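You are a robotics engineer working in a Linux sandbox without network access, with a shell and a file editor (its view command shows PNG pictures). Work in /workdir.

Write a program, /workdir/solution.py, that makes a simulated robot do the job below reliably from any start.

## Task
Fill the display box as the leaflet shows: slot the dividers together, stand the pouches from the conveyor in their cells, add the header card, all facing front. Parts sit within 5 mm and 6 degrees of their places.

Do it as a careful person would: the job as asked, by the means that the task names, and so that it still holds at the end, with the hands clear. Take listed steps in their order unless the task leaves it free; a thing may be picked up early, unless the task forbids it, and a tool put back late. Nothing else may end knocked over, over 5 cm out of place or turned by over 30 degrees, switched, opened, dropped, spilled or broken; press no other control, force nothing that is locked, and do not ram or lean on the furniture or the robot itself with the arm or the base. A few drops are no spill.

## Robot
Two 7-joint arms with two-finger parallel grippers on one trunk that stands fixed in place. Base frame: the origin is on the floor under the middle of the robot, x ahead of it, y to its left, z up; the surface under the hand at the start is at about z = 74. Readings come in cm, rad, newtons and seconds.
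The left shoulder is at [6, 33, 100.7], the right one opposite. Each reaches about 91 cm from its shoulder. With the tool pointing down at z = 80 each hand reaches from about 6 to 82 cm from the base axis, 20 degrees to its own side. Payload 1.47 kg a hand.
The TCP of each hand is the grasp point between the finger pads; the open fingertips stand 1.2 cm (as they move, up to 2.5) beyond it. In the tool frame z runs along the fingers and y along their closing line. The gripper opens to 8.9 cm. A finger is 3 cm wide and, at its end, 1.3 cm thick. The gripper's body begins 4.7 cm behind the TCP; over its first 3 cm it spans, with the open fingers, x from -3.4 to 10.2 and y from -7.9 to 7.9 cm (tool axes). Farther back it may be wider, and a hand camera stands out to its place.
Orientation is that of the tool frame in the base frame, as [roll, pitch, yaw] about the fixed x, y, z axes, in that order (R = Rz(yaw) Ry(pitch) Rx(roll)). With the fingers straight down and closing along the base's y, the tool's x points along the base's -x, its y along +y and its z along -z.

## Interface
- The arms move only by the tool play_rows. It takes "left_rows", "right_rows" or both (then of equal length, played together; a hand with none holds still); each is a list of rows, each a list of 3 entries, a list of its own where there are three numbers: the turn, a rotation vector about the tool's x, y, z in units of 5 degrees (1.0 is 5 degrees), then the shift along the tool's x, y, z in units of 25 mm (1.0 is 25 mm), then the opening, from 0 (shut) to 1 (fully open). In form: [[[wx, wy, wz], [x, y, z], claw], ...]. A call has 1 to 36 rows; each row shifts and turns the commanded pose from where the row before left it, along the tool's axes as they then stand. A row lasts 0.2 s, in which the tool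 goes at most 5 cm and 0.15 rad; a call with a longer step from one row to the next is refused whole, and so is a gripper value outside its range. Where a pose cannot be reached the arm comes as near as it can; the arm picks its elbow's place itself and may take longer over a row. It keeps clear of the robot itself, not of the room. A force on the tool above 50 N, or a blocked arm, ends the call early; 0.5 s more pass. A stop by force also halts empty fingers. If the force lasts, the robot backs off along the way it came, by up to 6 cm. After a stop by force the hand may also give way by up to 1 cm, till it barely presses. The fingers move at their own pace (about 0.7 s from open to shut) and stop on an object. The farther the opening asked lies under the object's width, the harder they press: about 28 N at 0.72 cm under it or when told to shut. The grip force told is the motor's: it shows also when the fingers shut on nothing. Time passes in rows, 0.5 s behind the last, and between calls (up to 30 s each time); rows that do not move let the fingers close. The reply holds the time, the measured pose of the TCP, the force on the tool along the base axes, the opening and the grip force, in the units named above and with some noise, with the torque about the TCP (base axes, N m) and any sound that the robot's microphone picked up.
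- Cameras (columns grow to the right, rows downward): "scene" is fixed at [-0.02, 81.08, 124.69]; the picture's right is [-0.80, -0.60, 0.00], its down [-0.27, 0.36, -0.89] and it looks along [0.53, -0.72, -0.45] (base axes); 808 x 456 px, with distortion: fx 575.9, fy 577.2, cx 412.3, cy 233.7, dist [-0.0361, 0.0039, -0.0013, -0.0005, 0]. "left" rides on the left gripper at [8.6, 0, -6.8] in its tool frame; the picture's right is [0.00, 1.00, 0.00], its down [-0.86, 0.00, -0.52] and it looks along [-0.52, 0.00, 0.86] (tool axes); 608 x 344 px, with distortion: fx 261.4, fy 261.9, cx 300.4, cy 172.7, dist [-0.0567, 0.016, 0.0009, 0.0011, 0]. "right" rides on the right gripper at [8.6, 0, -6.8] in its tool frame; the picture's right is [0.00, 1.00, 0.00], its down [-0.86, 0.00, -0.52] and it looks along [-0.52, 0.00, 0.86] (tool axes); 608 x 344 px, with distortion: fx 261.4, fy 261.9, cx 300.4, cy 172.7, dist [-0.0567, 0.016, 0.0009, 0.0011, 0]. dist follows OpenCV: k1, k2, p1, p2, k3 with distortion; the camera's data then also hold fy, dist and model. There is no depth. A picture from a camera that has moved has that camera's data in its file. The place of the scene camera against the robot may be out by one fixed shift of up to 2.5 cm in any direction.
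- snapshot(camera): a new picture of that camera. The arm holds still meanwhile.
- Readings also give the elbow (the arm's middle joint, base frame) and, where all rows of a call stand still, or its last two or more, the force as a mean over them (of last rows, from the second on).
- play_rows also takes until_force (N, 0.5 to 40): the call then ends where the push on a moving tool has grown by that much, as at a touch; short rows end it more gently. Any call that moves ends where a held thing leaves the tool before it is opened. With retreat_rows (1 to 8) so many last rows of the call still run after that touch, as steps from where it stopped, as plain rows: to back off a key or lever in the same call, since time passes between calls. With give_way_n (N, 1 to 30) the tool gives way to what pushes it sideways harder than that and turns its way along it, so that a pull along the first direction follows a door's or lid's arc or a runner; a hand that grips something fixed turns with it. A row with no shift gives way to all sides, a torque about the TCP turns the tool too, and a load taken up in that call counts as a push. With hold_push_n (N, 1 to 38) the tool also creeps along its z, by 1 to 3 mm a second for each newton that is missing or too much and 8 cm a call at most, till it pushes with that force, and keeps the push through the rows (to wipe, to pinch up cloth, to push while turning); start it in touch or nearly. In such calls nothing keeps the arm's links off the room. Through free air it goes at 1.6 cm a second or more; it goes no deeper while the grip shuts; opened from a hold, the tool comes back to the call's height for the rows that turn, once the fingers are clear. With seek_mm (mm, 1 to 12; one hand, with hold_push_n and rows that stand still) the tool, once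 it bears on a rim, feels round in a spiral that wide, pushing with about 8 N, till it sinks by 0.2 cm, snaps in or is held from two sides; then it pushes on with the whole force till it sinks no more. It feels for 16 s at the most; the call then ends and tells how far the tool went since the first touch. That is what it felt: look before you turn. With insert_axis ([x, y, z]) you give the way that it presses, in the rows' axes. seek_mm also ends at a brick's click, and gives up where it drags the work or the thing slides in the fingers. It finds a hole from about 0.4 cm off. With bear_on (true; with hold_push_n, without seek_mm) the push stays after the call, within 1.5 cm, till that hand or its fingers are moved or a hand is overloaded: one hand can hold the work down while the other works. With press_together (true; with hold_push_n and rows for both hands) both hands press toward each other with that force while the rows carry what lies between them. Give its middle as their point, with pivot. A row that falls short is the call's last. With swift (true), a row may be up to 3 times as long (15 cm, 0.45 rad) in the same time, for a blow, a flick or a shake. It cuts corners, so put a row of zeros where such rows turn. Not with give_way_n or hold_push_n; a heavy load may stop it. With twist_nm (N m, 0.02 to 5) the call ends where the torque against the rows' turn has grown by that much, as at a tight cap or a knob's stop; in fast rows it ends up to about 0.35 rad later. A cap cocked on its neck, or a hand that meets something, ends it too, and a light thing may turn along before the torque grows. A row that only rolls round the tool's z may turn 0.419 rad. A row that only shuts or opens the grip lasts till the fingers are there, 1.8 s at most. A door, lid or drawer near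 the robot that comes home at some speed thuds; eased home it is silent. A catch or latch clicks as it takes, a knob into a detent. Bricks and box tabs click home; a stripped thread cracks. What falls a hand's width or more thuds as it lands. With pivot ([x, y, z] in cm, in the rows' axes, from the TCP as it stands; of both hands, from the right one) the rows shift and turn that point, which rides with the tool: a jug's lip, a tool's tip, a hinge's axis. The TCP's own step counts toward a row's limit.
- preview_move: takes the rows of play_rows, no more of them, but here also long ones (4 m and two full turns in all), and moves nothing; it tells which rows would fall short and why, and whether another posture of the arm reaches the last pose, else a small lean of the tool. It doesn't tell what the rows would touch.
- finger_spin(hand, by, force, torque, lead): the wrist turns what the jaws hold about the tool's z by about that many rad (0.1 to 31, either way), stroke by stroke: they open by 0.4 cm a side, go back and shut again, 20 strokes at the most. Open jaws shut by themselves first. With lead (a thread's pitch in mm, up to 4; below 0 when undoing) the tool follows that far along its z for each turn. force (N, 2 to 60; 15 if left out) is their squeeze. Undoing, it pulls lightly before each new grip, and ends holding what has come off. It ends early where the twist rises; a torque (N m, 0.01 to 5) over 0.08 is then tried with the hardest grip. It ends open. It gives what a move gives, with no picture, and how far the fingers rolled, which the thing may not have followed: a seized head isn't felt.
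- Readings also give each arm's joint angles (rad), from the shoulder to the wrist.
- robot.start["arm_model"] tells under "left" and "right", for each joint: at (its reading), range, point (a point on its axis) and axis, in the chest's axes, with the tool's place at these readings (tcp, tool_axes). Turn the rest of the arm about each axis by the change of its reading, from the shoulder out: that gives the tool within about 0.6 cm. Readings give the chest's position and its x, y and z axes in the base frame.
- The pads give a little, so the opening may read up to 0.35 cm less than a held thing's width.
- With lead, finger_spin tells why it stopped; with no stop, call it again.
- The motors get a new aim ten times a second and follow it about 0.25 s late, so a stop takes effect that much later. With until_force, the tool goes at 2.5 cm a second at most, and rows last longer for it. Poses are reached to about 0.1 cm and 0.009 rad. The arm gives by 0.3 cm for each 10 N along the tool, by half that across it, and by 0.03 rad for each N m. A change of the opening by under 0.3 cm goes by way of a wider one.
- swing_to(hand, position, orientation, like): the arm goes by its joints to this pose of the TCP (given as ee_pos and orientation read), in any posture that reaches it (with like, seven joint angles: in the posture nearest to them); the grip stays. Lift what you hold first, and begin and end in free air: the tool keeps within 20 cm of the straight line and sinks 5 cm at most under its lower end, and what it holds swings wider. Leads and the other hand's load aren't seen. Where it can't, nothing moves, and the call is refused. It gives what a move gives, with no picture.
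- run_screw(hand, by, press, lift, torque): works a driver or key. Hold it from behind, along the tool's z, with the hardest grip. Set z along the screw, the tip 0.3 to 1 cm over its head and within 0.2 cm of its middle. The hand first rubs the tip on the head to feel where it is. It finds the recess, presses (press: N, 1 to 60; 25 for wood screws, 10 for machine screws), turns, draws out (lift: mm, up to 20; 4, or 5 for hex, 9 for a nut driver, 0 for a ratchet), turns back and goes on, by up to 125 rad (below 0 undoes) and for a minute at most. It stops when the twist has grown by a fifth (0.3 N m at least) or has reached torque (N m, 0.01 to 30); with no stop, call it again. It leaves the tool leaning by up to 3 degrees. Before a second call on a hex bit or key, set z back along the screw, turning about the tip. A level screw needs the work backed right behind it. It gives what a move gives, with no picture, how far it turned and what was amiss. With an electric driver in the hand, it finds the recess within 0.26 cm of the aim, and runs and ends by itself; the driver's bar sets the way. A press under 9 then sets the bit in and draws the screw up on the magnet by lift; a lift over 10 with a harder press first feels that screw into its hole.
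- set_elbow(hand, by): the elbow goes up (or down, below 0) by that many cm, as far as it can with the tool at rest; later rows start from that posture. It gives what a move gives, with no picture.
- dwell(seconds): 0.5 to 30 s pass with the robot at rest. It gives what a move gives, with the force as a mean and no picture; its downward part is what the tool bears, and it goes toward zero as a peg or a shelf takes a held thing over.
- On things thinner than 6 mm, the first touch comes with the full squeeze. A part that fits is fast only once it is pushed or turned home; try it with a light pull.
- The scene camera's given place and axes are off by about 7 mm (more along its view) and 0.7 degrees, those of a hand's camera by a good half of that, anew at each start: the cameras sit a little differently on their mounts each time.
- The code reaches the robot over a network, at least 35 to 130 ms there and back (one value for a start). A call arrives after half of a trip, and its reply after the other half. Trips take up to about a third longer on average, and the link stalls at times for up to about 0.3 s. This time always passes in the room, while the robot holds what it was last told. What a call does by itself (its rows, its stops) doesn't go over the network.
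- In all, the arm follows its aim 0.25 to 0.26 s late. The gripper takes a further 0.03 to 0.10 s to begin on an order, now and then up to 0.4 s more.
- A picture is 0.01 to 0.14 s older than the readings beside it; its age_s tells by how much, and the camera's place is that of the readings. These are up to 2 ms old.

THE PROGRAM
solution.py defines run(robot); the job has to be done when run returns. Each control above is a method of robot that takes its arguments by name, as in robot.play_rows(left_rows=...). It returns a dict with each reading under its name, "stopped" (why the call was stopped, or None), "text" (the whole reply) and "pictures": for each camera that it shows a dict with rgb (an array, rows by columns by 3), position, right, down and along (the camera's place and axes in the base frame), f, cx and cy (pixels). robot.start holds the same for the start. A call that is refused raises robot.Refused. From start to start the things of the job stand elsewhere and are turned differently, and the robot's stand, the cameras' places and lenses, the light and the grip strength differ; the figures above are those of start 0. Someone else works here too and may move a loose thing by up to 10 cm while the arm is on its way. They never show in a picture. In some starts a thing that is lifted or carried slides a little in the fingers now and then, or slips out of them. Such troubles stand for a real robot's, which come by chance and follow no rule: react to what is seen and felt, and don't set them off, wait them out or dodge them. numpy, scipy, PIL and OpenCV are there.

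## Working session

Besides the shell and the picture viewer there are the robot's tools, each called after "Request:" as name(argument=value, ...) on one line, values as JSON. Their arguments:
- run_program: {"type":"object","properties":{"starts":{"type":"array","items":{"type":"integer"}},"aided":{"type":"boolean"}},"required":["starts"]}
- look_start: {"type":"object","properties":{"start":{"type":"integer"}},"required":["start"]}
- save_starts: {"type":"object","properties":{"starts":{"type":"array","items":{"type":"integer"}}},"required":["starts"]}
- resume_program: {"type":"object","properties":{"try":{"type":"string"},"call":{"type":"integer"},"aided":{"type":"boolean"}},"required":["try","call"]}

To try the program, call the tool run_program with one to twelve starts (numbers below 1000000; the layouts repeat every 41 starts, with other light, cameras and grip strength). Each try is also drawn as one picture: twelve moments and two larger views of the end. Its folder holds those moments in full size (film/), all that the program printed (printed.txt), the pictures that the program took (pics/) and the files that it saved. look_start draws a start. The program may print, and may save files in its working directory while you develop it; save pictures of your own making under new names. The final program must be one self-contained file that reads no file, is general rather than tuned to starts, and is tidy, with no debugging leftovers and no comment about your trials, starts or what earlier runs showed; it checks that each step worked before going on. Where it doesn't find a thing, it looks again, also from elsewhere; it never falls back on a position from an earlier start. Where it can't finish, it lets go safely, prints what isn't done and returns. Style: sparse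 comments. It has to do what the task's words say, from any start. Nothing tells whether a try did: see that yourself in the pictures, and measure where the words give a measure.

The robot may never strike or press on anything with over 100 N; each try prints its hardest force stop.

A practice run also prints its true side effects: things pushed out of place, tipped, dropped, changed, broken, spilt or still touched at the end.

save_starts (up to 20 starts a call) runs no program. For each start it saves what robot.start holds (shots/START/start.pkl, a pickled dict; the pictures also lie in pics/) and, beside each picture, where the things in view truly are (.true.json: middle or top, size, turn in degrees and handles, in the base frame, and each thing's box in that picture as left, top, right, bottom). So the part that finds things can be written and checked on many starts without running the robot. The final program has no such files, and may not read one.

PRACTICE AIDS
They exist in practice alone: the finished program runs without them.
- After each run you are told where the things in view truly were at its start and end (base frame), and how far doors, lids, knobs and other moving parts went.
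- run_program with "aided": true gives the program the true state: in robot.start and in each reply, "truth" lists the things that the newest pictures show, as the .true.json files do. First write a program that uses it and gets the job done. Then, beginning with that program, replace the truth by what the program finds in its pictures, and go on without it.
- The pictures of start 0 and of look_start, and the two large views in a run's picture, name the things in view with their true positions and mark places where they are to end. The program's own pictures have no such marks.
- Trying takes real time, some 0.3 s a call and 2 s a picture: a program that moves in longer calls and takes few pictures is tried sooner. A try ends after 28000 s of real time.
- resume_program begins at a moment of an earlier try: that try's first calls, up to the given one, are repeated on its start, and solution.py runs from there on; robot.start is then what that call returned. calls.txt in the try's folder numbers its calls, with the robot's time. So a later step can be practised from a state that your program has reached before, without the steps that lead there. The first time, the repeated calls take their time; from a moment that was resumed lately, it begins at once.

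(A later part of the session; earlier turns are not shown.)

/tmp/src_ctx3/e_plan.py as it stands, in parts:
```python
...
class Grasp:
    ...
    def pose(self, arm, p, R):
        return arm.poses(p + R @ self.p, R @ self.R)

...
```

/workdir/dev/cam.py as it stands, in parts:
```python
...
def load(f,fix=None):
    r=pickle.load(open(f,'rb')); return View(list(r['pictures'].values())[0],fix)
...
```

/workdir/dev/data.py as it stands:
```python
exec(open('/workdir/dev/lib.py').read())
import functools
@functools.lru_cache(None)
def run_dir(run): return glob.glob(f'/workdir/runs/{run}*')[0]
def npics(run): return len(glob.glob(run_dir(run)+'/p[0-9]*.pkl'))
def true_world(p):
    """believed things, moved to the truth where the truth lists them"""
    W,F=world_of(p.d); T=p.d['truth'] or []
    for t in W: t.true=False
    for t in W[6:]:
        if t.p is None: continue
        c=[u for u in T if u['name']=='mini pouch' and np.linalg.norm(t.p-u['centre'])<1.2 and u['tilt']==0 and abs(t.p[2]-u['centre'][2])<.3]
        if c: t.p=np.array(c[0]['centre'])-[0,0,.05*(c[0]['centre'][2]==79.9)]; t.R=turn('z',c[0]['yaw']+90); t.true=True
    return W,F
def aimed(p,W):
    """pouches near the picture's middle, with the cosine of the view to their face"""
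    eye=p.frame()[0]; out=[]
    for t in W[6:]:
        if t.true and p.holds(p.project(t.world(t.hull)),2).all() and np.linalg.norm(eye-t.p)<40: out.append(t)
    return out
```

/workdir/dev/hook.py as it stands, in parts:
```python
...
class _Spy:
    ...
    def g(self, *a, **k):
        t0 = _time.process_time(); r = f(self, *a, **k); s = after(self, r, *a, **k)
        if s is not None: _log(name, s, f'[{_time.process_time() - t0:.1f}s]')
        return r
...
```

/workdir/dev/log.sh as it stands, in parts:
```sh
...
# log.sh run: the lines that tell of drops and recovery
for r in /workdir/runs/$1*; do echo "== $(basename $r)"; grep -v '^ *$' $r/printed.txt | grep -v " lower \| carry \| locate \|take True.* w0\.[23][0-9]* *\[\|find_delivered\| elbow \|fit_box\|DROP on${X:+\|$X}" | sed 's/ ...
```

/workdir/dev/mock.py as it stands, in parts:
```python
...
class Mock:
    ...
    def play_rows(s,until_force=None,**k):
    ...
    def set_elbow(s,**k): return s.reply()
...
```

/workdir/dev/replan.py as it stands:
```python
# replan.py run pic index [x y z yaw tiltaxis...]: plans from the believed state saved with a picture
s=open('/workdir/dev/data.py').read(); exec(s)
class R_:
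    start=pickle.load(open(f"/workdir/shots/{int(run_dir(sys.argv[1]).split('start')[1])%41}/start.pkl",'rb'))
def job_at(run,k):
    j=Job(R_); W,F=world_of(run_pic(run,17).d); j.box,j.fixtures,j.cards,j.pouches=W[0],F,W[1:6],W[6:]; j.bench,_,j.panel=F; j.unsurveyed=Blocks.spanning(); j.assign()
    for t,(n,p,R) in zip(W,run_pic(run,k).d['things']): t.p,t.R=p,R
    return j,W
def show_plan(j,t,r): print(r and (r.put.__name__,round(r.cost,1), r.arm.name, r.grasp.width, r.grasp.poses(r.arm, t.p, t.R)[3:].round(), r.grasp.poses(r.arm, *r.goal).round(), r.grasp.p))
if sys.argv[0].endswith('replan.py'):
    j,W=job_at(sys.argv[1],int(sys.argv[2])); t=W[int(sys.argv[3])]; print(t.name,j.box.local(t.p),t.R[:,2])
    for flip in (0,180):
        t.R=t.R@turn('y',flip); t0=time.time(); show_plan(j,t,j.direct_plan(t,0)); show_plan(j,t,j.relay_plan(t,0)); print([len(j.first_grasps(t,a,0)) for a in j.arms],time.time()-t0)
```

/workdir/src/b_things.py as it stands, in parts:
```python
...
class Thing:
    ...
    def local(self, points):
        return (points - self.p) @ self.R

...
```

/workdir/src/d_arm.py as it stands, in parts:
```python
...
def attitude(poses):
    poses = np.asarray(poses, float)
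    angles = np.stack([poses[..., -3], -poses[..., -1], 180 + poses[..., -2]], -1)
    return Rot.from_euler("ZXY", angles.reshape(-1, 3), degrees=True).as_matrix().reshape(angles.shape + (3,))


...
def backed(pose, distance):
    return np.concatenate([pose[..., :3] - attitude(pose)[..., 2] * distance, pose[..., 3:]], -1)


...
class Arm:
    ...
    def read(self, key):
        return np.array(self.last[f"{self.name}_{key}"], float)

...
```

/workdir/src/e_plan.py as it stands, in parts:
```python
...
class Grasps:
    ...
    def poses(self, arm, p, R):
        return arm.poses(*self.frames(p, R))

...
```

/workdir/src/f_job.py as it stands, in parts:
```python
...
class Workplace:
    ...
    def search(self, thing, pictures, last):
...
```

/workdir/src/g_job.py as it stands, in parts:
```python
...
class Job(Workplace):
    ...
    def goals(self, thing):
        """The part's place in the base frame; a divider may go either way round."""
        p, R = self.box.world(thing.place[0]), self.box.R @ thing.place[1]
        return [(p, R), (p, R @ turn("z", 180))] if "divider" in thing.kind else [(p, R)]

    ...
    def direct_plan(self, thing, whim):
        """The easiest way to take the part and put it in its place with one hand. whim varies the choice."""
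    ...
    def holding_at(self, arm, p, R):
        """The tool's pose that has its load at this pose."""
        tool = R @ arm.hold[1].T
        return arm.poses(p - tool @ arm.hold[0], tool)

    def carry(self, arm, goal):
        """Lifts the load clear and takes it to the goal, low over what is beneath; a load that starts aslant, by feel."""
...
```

```bash
cd /workdir; grep -h "play left FAIL stopped" runs/021_start29/printed.txt | head -1 | cut -c1-600; cat > dev/t14.py <<'P'
import sys; sys.argv=['x','021_start29']
exec(open('/workdir/dev/replan.py').read())
j,W=job_at('021_start29',23); t=W[2] if abs(j.box.local(W[2].p)[0])<1 else W[1]; arm=j.arms[0]
print([ (x.name,j.box.local(x.p).round(1)) for x in W[1:6]])
j.arms[1].last=dict(j.arms[1].last,right_ee_pos=[36,-56,110]); 
plan=j.direct_plan(t,0); g=plan.grasp; pose=g.poses(arm,t.p,t.R); print(pose,g.p)
def at(pose): arm.aim=pose; arm.frame=lambda:(pose[:3],attitude(pose))
at(pose); arm.load,arm.hold,arm.held_width=t,(-g.held_p@g.held_R,g.held_R.T),.3
def move(*goals,**k):
    for q in goals: print('  move',j.box.local(q[:3]).round(1),q[3:].round(),k)
    at(goals[-1]); return True
arm.move=move
j.carry(arm,j.holding_at(arm,plan.goal[0]+[0,0,7],plan.goal[1]))
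P
python3 dev/t14.py
```

```text
 169.8 c73 p23 play left FAIL stopped in row 10 (left hand): the force on the tool passed its limit at 50 N (the readings are from after the stop); the commanded pose is now the measured one want [44.64 -5.05 86.17 90.14 -0.    0.  ] off [ 0.78 19.83  0.59  0.94 -1.38 -0.43] spare 27.0 roll -63/-63 bend 47/47 [0.0s]
[('long divider', array([2.3, 0. , 3.1])), ('long divider', array([-0.1, 30.5,  3.5])), ('short divider', array([ -3.1, -27.1,   3.5])), ('short divider', array([  3. , -27. ,   3.5])), ('header card', array([ 5.9, 30.5,  9.8]))]
[46.81 25.56 79.6  90.11  0.    0.5 ] [-0.   -0.    2.05]
  move [-0.1 30.5  9.1] [90.  0.  0.] {'step': 1}
  move [-2.3 26.7 10.8] [90. -0.  0.] {'step': 2.5}
  move [-1.7 25.  12.1] [90. -0.  0.] {'step': 2.5}
  move [-2.3  0.  12.1] [90. -0.  0.] {'step': 2.5}
```

```bash
cd /workdir; sed -n '70,77p' runs/021_start29/calls.txt; ls runs/021_start29/film; python3 - <<'P'
import cv2,numpy as np,pickle
r='runs/021_start29/'
for n in (23,24):
    d=pickle.load(open(r+f'p{n:03d}.pkl','rb'))
    print(n,d['call'],d['frame'][0],d['width'])
    for u in d['truth']:
        if 'long' in u['name'] or 'display box' in u['name'] or 'header' in u['name']: print('  ',u['name'],u['centre'],u['yaw'],u['tilt'],u['foot_top_z'])
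ims=[cv2.imread(r+f'p{n:03d}.png') for n in (23,24)]
cv2.imwrite('dev/v.png',cv2.resize(np.hstack(ims),None,fx=1.3,fy=1.3,interpolation=cv2.INTER_CUBIC))
P
grep -h "passed its limit\|blocked" runs/*/printed.txt | cut -c1-60,170-330
```

```text
70 164.4 s play_rows
71 165.6 s play_rows
72 167.3 s play_rows
73 169.8 s play_rows
74 170.8 s play_rows
75 179.6 s play_rows
76 179.7 s snapshot
77 180.7 s play_rows
00_0s.png
01_27s.png
02_54s.png
03_120s.png
04_154s.png
05_191s.png
06_239s.png
07_300s.png
08_374s.png
09_491s.png
10_605s.png
11_725s.png
23 69 [46.83 25.46 83.61] 2.06
   long divider strip [49.4, -5.0, 77.1] -90.0 0 [74.4, 79.9]
   long divider strip [47.0, 25.5, 77.5] -90.0 0 [74.8, 80.3]
   header card [52.9, 25.5, 83.8] -90.0 3 [74.8, 92.8]
   display box [47.4, -5.0, 77.7] -90.0 0 [74.0, 81.5]
24 76 [44.67 -5.11 86.14] 0.26
   long divider strip [49.5, -5.1, 77.1] -90.0 0 [74.4, 79.9]
   long divider strip [44.7, -0.6, 83.4] -90.0 12 [78.2, 88.6]
   header card [53.0, 25.5, 83.8] -90.0 3 [74.8, 92.8]
   display box [47.5, -5.1, 77.7] -90.0 0 [74.0, 81.5]
 123.6 c61 p19 play left FAIL stopped in row 11 (left hand):.75  96.89 283.93 -27.91   0.  ] off [ 5.85 -9.49 -2.64 -3.77  5.68 -0.72] spare 45.6 roll 68/76 bend 90/93 [0.0s]
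 146.9 c66 p24 play left FAIL stopped in row 23 (left hand): now the measured one want [39.35  9.79 86.14 89.87 -0.    0.  ] off [-5.61  7.87  2.66 11.9   3.38  2.49] spare 39.4 roll -40/-51 bend 47/46 [0.0s]
 150.4 c68 p24 play left FAIL stopped in row 10 (left hand): now the measured one want [31.45 40.45 81.59 90.07 -0.   -0.41] off [ 1.92 -6.03  4.99  0.87  4.41  0.91] spare 42.5 roll -73/-98 bend 52/48 [0.0s]
 106.2 c45 p19 play left FAIL stopped in row 22 (left hand): now the measured one want [ 44.99  17.76  81.22 180.05  -0.   -15.  ] off [  2.     0.12   3.65 -26.26  10.11   7.8 ] spare 31.6 roll -21/-20 bend 30/31 [0.0s]
 169.8 c73 p23 play left FAIL stopped in row 10 (left hand): now the measured one want [44.64 -5.05 86.17 90.14 -0.    0.  ] off [ 0.78 19.83  0.59  0.94 -1.38 -0.43] spare 27.0 roll -63/-63 bend 47/47 [0.0s]
```

View /workdir/dev/v.png

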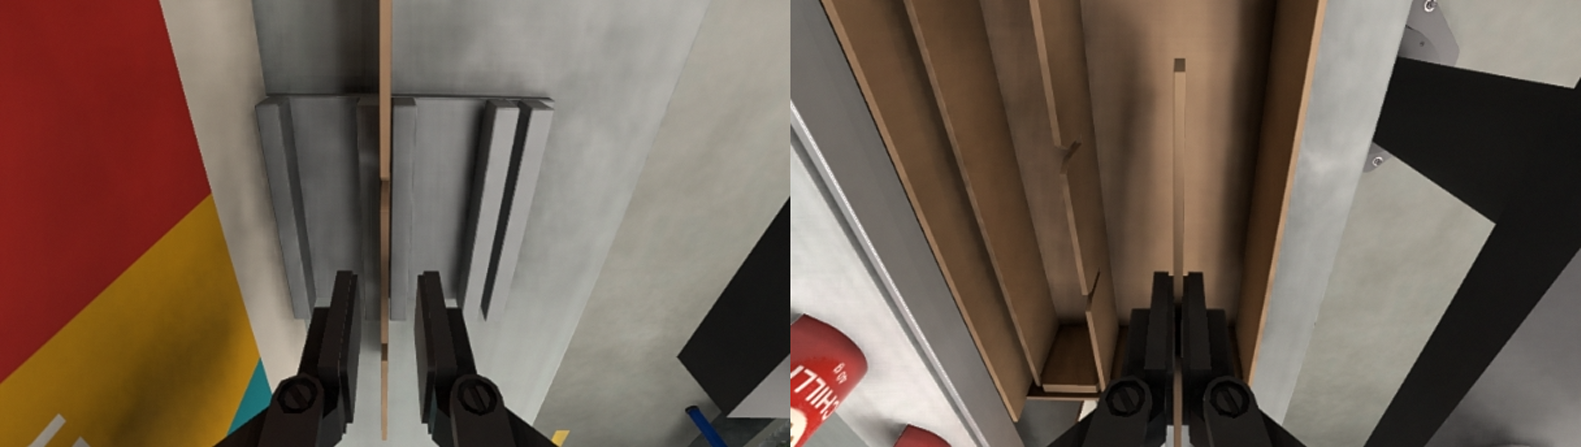

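```bash
cd /workdir; cat > dev/t15.py <<'P'
import sys; sys.argv=['x','021_start29']
exec(open('/workdir/dev/replan.py').read())
j=Job(R_); m=R_.start['arm_model']['left']; a=j.arms[0]
print({k:np.round(v,2).tolist() for k,v in m.items()}); print(a.shoulder,a.upper,a.fore,a.hand_length,a.hand_offset)
for arm,pose in ((j.arms[1],[32.28,17.94,84.76,305.86,17.13,0.85]),(j.arms[0],[50.66,-8.97,87.29,19.2,-18.11,0]),(j.arms[0],[50.72,-9.32,87.83,17.79,-18.39,0]),(j.arms[1],[32.65,24.64,92.6,256.7,30.8,12.5])):
    w=backed(np.array(pose),arm.hand_length)[:3]; print(arm.name,w,'across',arm.side*(arm.shoulder[1]-w[1]),np.linalg.norm(w-arm.shoulder))
import re
for f in sorted(glob.glob('runs/0[12]*/printed.txt')):
    seen=set()
    for l in open(f):
        g=re.search(r'play (\w+) FAIL None want \[(.*?)\] off \[(.*?)\]',l)
        if g:
            arm=j.arms[g[1]=='right']; pose=np.array(g[2].split(),float)+np.array(g[3].split(),float); w=backed(pose,arm.hand_length)[:3]; key=tuple((w/3).round())
            if key not in seen and len(seen)<3: seen.add(key); print(f[5:16],g[1],pose.round(),'wrist',w.round(),'across %.1f'%(arm.side*(arm.shoulder[1]-w[1])),l.split('spare')[1].strip()[:34])
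best=[]
for f in glob.glob('runs/0[12]*/p*.pkl'):
    d=pickle.load(open(f,'rb'))
    if 'frame' in d:
        arm=j.arms[d['hand']=='right']; w=d['frame'][0]-arm.hand_length*d['frame'][1][:,2]; best.append((round(arm.side*(arm.shoulder[1]-w[1]),1),w.round().tolist()))
print(sorted(best)[-14:])
P
python3 dev/t15.py
```

```text
Traceback (most recent call last):
  File "/workdir/dev/t15.py", line 4, in <module>
    print({k:np.round(v,2).tolist() for k,v in m.items()}); print(a.shoulder,a.upper,a.fore,a.hand_length,a.hand_offset)
             ~~~~~~~~^^^^^
numpy._core._exceptions._UFuncOutputCastingError: Cannot cast ufunc 'multiply' output from dtype('float64') to dtype('bool') with casting rule 'same_kind'
```

```bash
cd /workdir; sed -i 's/np.round(v,2).tolist() for k,v in m.items()/np.round(np.array(v,float),2).tolist() for k,v in m.items()/' dev/t15.py; python3 dev/t15.py
```

```text
{'at': [0.74, -0.24, -0.08, 1.87, -0.02, 1.51, -2.48], 'range': [[-3.05, 3.05], [-2.02, 2.06], [-3.05, 3.05], [-0.05, 3.16], [-3.05, 3.05], [-1.66, 3.11], [-3.05, 3.05]], 'point': [[6.0, 33.0, 0.0], [6.0, 33.0, 0.0], [0.76, 37.74, 28.44], [4.8, 34.63, 29.7], [32.18, 13.43, 35.51], [32.18, 13.43, 35.51], [38.17, 8.75, 25.81]], 'axis': [[0.0, 0.0, -1.0], [0.67, 0.74, 0.0], [0.18, -0.16, -0.97], [0.61, 0.79, -0.02], [-0.79, 0.61, 0.06], [0.62, 0.79, 0.0], [0.0, 0.0, 1.0]], 'slides': [0.0, 0.0, 0.0, 0.0, 0.0, 0.0, 0.0], 'tcp': [38.17, 8.75, 10.83], 'tool_axes': [[-1.0, -0.0, 0.0], [-0.0, 1.0, 0.0], [0.0, 0.0, -1.0]]}
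[  6.    33.02 100.7 ] 29.768891480873116 35.112113294417355 24.68 7.6014801190294525
right [ 36.82  12.25 108.35] across 45.232484347835126 55.26755197672856
left [ 43.42 -11.49 110.75] across 44.512929580860636 59.01053401493181
left [ 43.31 -11.7  111.25] across 44.71888972710984 59.18466591587872
right [ 34.21  11.28 113.3 ] across 44.26360870764584 53.97921067729986
010_start0/ left [ 27.  35.  91. 331. -23.  -0.] wrist [ 18.  40. 114.] across -6.7 51.9 roll 119/135 bend 68/70 [0.0s
013_start0/ left [ 20.  35.  95. 281. -23.  -1.] wrist [ 18.  45. 117.] across -11.7 44.7 roll 65/67 bend 92/97 [0.0s]
017_start14 right [ 25. -66.  86. -14. -10.  -0.] wrist [ 21. -65. 111.] across -32.5 35.1 roll -132/-122 bend 34/35 [0.
019_start0/ left [ 35.  23.  81. 178.   3. -25.] wrist [ 34.  34. 103.] across -0.7 43.3 roll -10/-31 bend 25/34 [0.0s
019_start0/ left [ 35.  26.  85. 180.   0. -25.] wrist [ 34.  36. 107.] across -3.3 41.9 roll -4/-25 bend 38/46 [0.0s]
019_start0/ left [ 25.  19.  84. 270. -45.   5.] wrist [ 27.  37. 102.] across -3.9 48.8 roll 71/54 bend 44/60 [0.0s]
019_start1/ left [ 37. -26.  81. 270.   0.  25.] wrist [ 48. -26. 103.] across 59.0 -0.0 roll 150/144 bend 94/96 [0.0s
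019_start1/ left [ 29. -14.  86. 180.  -0.  50.] wrist [ 29. -33. 102.] across 65.8 0.1 roll 55/67 bend 133/128 [0.0s]
020_start16 right [ 40. -32.  83. 270.   1.  -1.] wrist [ 39. -32. 108.] across 0.7 38.3 roll 83/90 bend 35/35 [0.0s]
020_start16 right [ 44. -32.  82. 270.  -5. -11.] wrist [ 39. -30. 106.] across 2.6 38.6 roll 73/77 bend 21/20 [0.0s]
020_start16 right [ 44. -32.  85. 270.  -5. -12.] wrist [ 39. -30. 109.] across 2.8 38.2 roll 74/78 bend 25/25 [0.0s]
020_start18 right [ 50. -19.  83. 148.  -1.  21.] wrist [ 46. -26. 106.] across 6.7 31.0 roll -16/-18 bend 24/24 [0.0s
020_start18 right [ 51. -19.  86. 150.   0.  22.] wrist [ 46. -27. 109.] across 6.4 30.0 roll -16/-18 bend 28/28 [0.0s
020_start19 left [ 47.  18.  87. 161.   8. -10.] wrist [ 45.  23. 111.] across 9.8 30.9 roll -15/-14 bend 36/36 [0.0s
020_start19 right [ 56. -48.  76.  90.   0.   1.] wrist [ 55. -48. 101.] across -14.6 21.0 roll -55/-73 bend 38/35 [0.0s
021_start24 right [ 33.  25.  93. 257.  31.  12.] wrist [ 34.  11. 113.] across 44.3 17.6 roll -27/39 bend 49/29 [0.0s]
021_start24 right [ 32.  18.  85. 306.  17.   1.] wrist [ 37.  12. 108.] across 45.2 17.0 roll 29/83 bend 71/45 [0.0s]
021_start26 left [ 51. -12.  90.  55.  31.  -9.] wrist [ 61.  -3. 111.] across 36.5 5.1 roll -59/-96 bend 86/79 [0.0s]
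021_start26 left [ 51.  -9.  87.  19. -18.   0.] wrist [ 43. -11. 111.] across 44.5 13.2 roll -73/-99 bend 92/49 [0.0s
021_start26 left [ 51.  -9.  87.  19. -18.  -0.] wrist [ 44. -12. 111.] across 44.5 13.1 roll -74/-99 bend 93/50 [0.0s
[(np.float64(61.3), [25.0, -28.0, 111.0]), (np.float64(61.3), [33.0, -28.0, 113.0]), (np.float64(61.5), [21.0, -29.0, 105.0]), (np.float64(61.7), [25.0, -29.0, 105.0]), (np.float64(61.8), [32.0, -29.0, 105.0]), (np.float64(61.9), [27.0, -29.0, 106.0]), (np.float64(62.0), [25.0, -29.0, 110.0]), (np.float64(62.1), [27.0, -29.0, 112.0]), (np.float64(62.3), [18.0, -29.0, 111.0]), (np.float64(62.3), [30.0, -29.0, 111.0]), (np.float64(62.4), [25.0, -29.0, 111.0]), (np.float64(62.7), [25.0, -30.0, 111.0]), (np.float64(63.6), [25.0, -31.0, 109.0]), (np.float64(66.2), [19.0, 33.0, 112.0])]
```

```bash
cd /workdir; cat > solution.py <<'P'
import numpy as np
np.set_printoptions(precision=2, suppress=True, linewidth=200)
def run(robot):
    def show(tag, r): print(tag, r['time'], np.array(r['left_joint angles']), r['left_elbow'], r['left_ee_pos'], r['left_orientation'], r['stopped'])
    r = robot.start; show('start', r)
    r = robot.set_elbow(hand='left', by=30); show('elbow', r)
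    from scipy.spatial.transform import Rotation as Rot
    R = Rot.from_euler('xyz', r['left_orientation']).as_matrix()
    r = robot.play_rows(left_rows=[[[0,0,0], (np.array([-.2,1,.7]) @ R).tolist(), 1]] * 12); show('up', r)
    p = r['left_ee_pos']; b = -np.arctan2(p[1] - 33, p[0] - 6)
    r = robot.swing_to(hand='left', position=p, orientation=r['left_orientation'], like=[b, -0.3, 0, 2.0, 0, 1.5, r['left_joint angles'][6]]); show('swing', r); print(r['text'][:400])
    print(' ' * 2500)
P
```

```text
(no output)
```

Request:
resume_program(try="021_start26", call=149)

```text
start 26: the program ran to its end; ended at 342 s after 3 calls; force stops 0; side effects: none; picture: runs/022_start26/film.png
truly, at the start (base frame, cm): long divider strip middle [46.5, 35.5, 77.5], turned -90.0 degrees; short divider strip middle [49.0, -22.0, 77.6], turned -90.0 degrees; long divider strip middle [52.0, 35.5, 77.5], turned -90.0 degrees; short divider strip middle [55.0, -22.0, 77.6], turned -90.0 degrees; header card middle [57.9, 35.5, 83.8], turned -90.0 degrees; mini pouch middle [70.0, 43.5, 85.5], turned -98.0 degrees; mini pouch middle [70.0, 33.5, 85.5], turned -91.0 degrees; mini pouch middle [68.4, 23.9, 85.5], turned -138.0 degrees; mini pouch middle [69.0, 12.5, 85.5], turned 4.0 degrees; mini pouch middle [71.2, 3.1, 85.5], turned -27.0 degrees; mini pouch middle [71.1, -5.1, 85.5], turned 39.0 degrees; mini pouch middle [69.4, -16.8, 85.5], turned -88.0 degrees; mini pouch middle [70.2, -27.5, 85.5], turned -88.0 degrees; mini pouch middle [70.4, -36.5, 85.5], turned -96.0 degrees; display box middle [52.4, 5.0, 77.7], turned -90.0 degrees
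truly, at the end (base frame, cm): long divider strip middle [54.2, 4.9, 77.2], turned -90.0 degrees; short divider strip middle [51.8, 8.8, 80.8], turned 180.0 degrees; long divider strip middle [49.5, 4.9, 77.1], turned -90.0 degrees; short divider strip middle [55.0, -22.0, 77.6], turned -90.0 degrees; header card middle [58.1, 35.5, 83.8], turned -90.0 degrees; mini pouch middle [70.0, 43.5, 85.5], turned -98.0 degrees; mini pouch middle [70.0, 33.5, 85.5], turned -91.0 degrees; mini pouch middle [68.4, 23.9, 85.5], turned -138.0 degrees; mini pouch middle [69.0, 12.5, 85.5], turned 4.0 degrees; mini pouch middle [71.2, 3.1, 85.5], turned -27.0 degrees; mini pouch middle [71.1, -5.1, 85.5], turned 39.0 degrees; mini pouch middle [69.4, -16.8, 85.5], turned -88.0 degrees; mini pouch middle [70.2, -27.5, 85.5], turned -88.0 degrees; mini pouch middle [70.4, -36.5, 85.5], turned -96.0 degrees; nut pouch middle [28.8, -97.5, 92.8], turned -87.0 degrees
```

```bash
cd /workdir; grep -v '^ *$' runs/022_start26/printed.txt | cut -c1-300;  grep -v '^ *$' runs/021_start26/printed.txt | grep -v "find_deliv\| lower" | sed 's/ \[[0-9.]*s\]$//; s/  */ /g; s/ divider at//; s/\[ /[/g' | cut -c1-150 | awk '/DROP/{c++} c==1' | head -20
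```

```text
start 332.9 [ 2.48 -1.13 -1.54  1.84 -1.12  1.49 -1.96] [30.15, 44.91, 113.73] [52.6, 8.93, 89.2] [-3.14, -0.012, -3.134] None
elbow 334.5 [ 2.97 -0.34 -2.43  1.92 -0.25  0.98 -2.48] [20.01, 31.7, 127.05] [52.63, 8.92, 89.29] [-3.138, -0.012, -3.134] None
up 339.7 [ 1.59 -0.94 -1.01  1.8  -0.79  1.86 -2.57] [10.9, 55.16, 119.9] [46.71, 39.04, 110.19] [-3.14, -0.009, -3.133] None
swing 342.1 [ 0.86 -0.34 -0.83  1.87 -0.25  1.52 -3.06] [4.71, 40.69, 129.46] [46.77, 39.02, 110.17] [3.14, -0.009, -3.136] None
time: 342.1
left_ee_pos: [46.77, 39.02, 110.17]
left_orientation: [3.14, -0.009, -3.136]
left_wrist_force: [-0.5, -0.3, -0.7]
left_torque: [-0.01, 0.0, -0.02]
left_width: 8.87
left_gripper_force: 0.1
left_joint angles: [0.86, -0.342, -0.826, 1.869, -0.25, 1.518, -3.058]
left_elbow: [4.71, 40.69, 129.46]
right_ee_pos: [35.87, -56.1, 110.04]
right_orientation: [3.14, -0.004, -0.518]
right_wrist_forc
 197.2 c95 p27 DROP on purpose
 200.6 c97 p27 has_lost SLIP short divider after 5.0 s, moved [1.11 5.65 5.12]
 200.6 c97 p27 carry False short [-2.2 -21.3 8.7] y-135 t0 ERR [4.18 -0.82 7.07] dy-6 T122 w0.0
 211.6 c103 p29 search 304 [-6.3 -20.4 1. ] t65 | 304 [-6.4 -20.4 1.2] t115 TRUE ['[-6.3 -20.5 1.6] y-129 T122']
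 220.4 c107 p31 pin_down True short [-6.3 -20.3 1.6] y-129 t123 ERR [-0.01 0.14 -0.01] dy0 T122
 220.4 c107 p31 locate short [-6.3 -20.3 1.6] y-129 t123 ERR [-0.01 0.14 -0.01] dy0 T122 doubt [0.04 0.02 0.48 0.28]
 220.4 c107 p31 relay_plan ((12.3), 'right', 0.3, 32, ([-1., -22., 16.]))
 245.5 c112 p32 take True right [51. -30. -26.] short [-6.3 -20.4 1.6] y-129 t123 ERR [-0.01 0.12 -0.14] dy0 T126 w1.35 
 264.7 c115 p32 carry True short [-1.2 -21.9 16.5] y9 t88 ERR [-0.14 0.22 -0.04] dy1 T88 w0.29
 266.1 c116 p32 elbow {'hand': 'left', 'by': 30} [-0.65, 34.98, 129.93]
 278.1 c121 p34 check_hold short [-1. -22. 16.4] y9 t88 ERR [0.03 0.08 -0.11] dy1 T88
 304.8 c129 p35 take True left [106. 73. -18.] short [-1. -22. 16.4] y9 t88 ERR [0.04 0.07 -0.04] dy1 T88 w0.34 
 309.7 c131 p35 play left FAIL None want [51.6 7.07 86.33 0.01 -15. 0. ] off [-0.66 -18.91 3.79 55.41 45.66 -9.47] spare 5.1 roll -59/-96 bend 86/79
 320.7 c133 p35 carry True short [0.1 4. 9.9] y-180 t0 ERR [0.07 0.02 0. ] dy0 T0 w0.26
 340.5 c149 p36 FITTED short [-0. 4. 3.1] y-180 t0 ERR [0.13 0.13 -0.1 ] dy0 T0
 342.6 c150 p36 elbow {'hand': 'left', 'by': 30} [22.24, 33.71, 125.45]
 344.4 c151 p36 play left FAIL None want [50.34 -15.13 87.77 24.92 -23.82 0. ] off [0.3 6.13 -0.51 -5.54 5.83 0.09] spare 13.2 roll -73/-99 bend 92/49
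 345.3 c152 p36 elbow {'hand': 'left', 'by': 30} [33.83, 29.71, 110.49]
 346.1 c153 p36 play left FAIL None want [50.34 -15.13 87.77 24.92 -23.82 0. ] off [0.32 6.16 -0.48 -5.72 5.72 -0.09] spare 13.2 roll -74/-99 bend 92/
 346.9 c154 p36 elbow {'hand': 'left', 'by': 30} [34.12, 30.28, 110.39]
```

```bash
cd /workdir; python3 - <<'P'
import cv2,numpy as np
rows=[]
for r,ns in (('021_start27',(28,29)),('021_start28',(43,44)),('021_start29',(35,36)),('021_start31',(34,35))):
    rows.append(np.hstack([cv2.imread(f'runs/{r}/p{n:03d}.png') for n in ns]))
cv2.imwrite('dev/v.png',np.vstack(rows))
P
```

```text
(no output)
```

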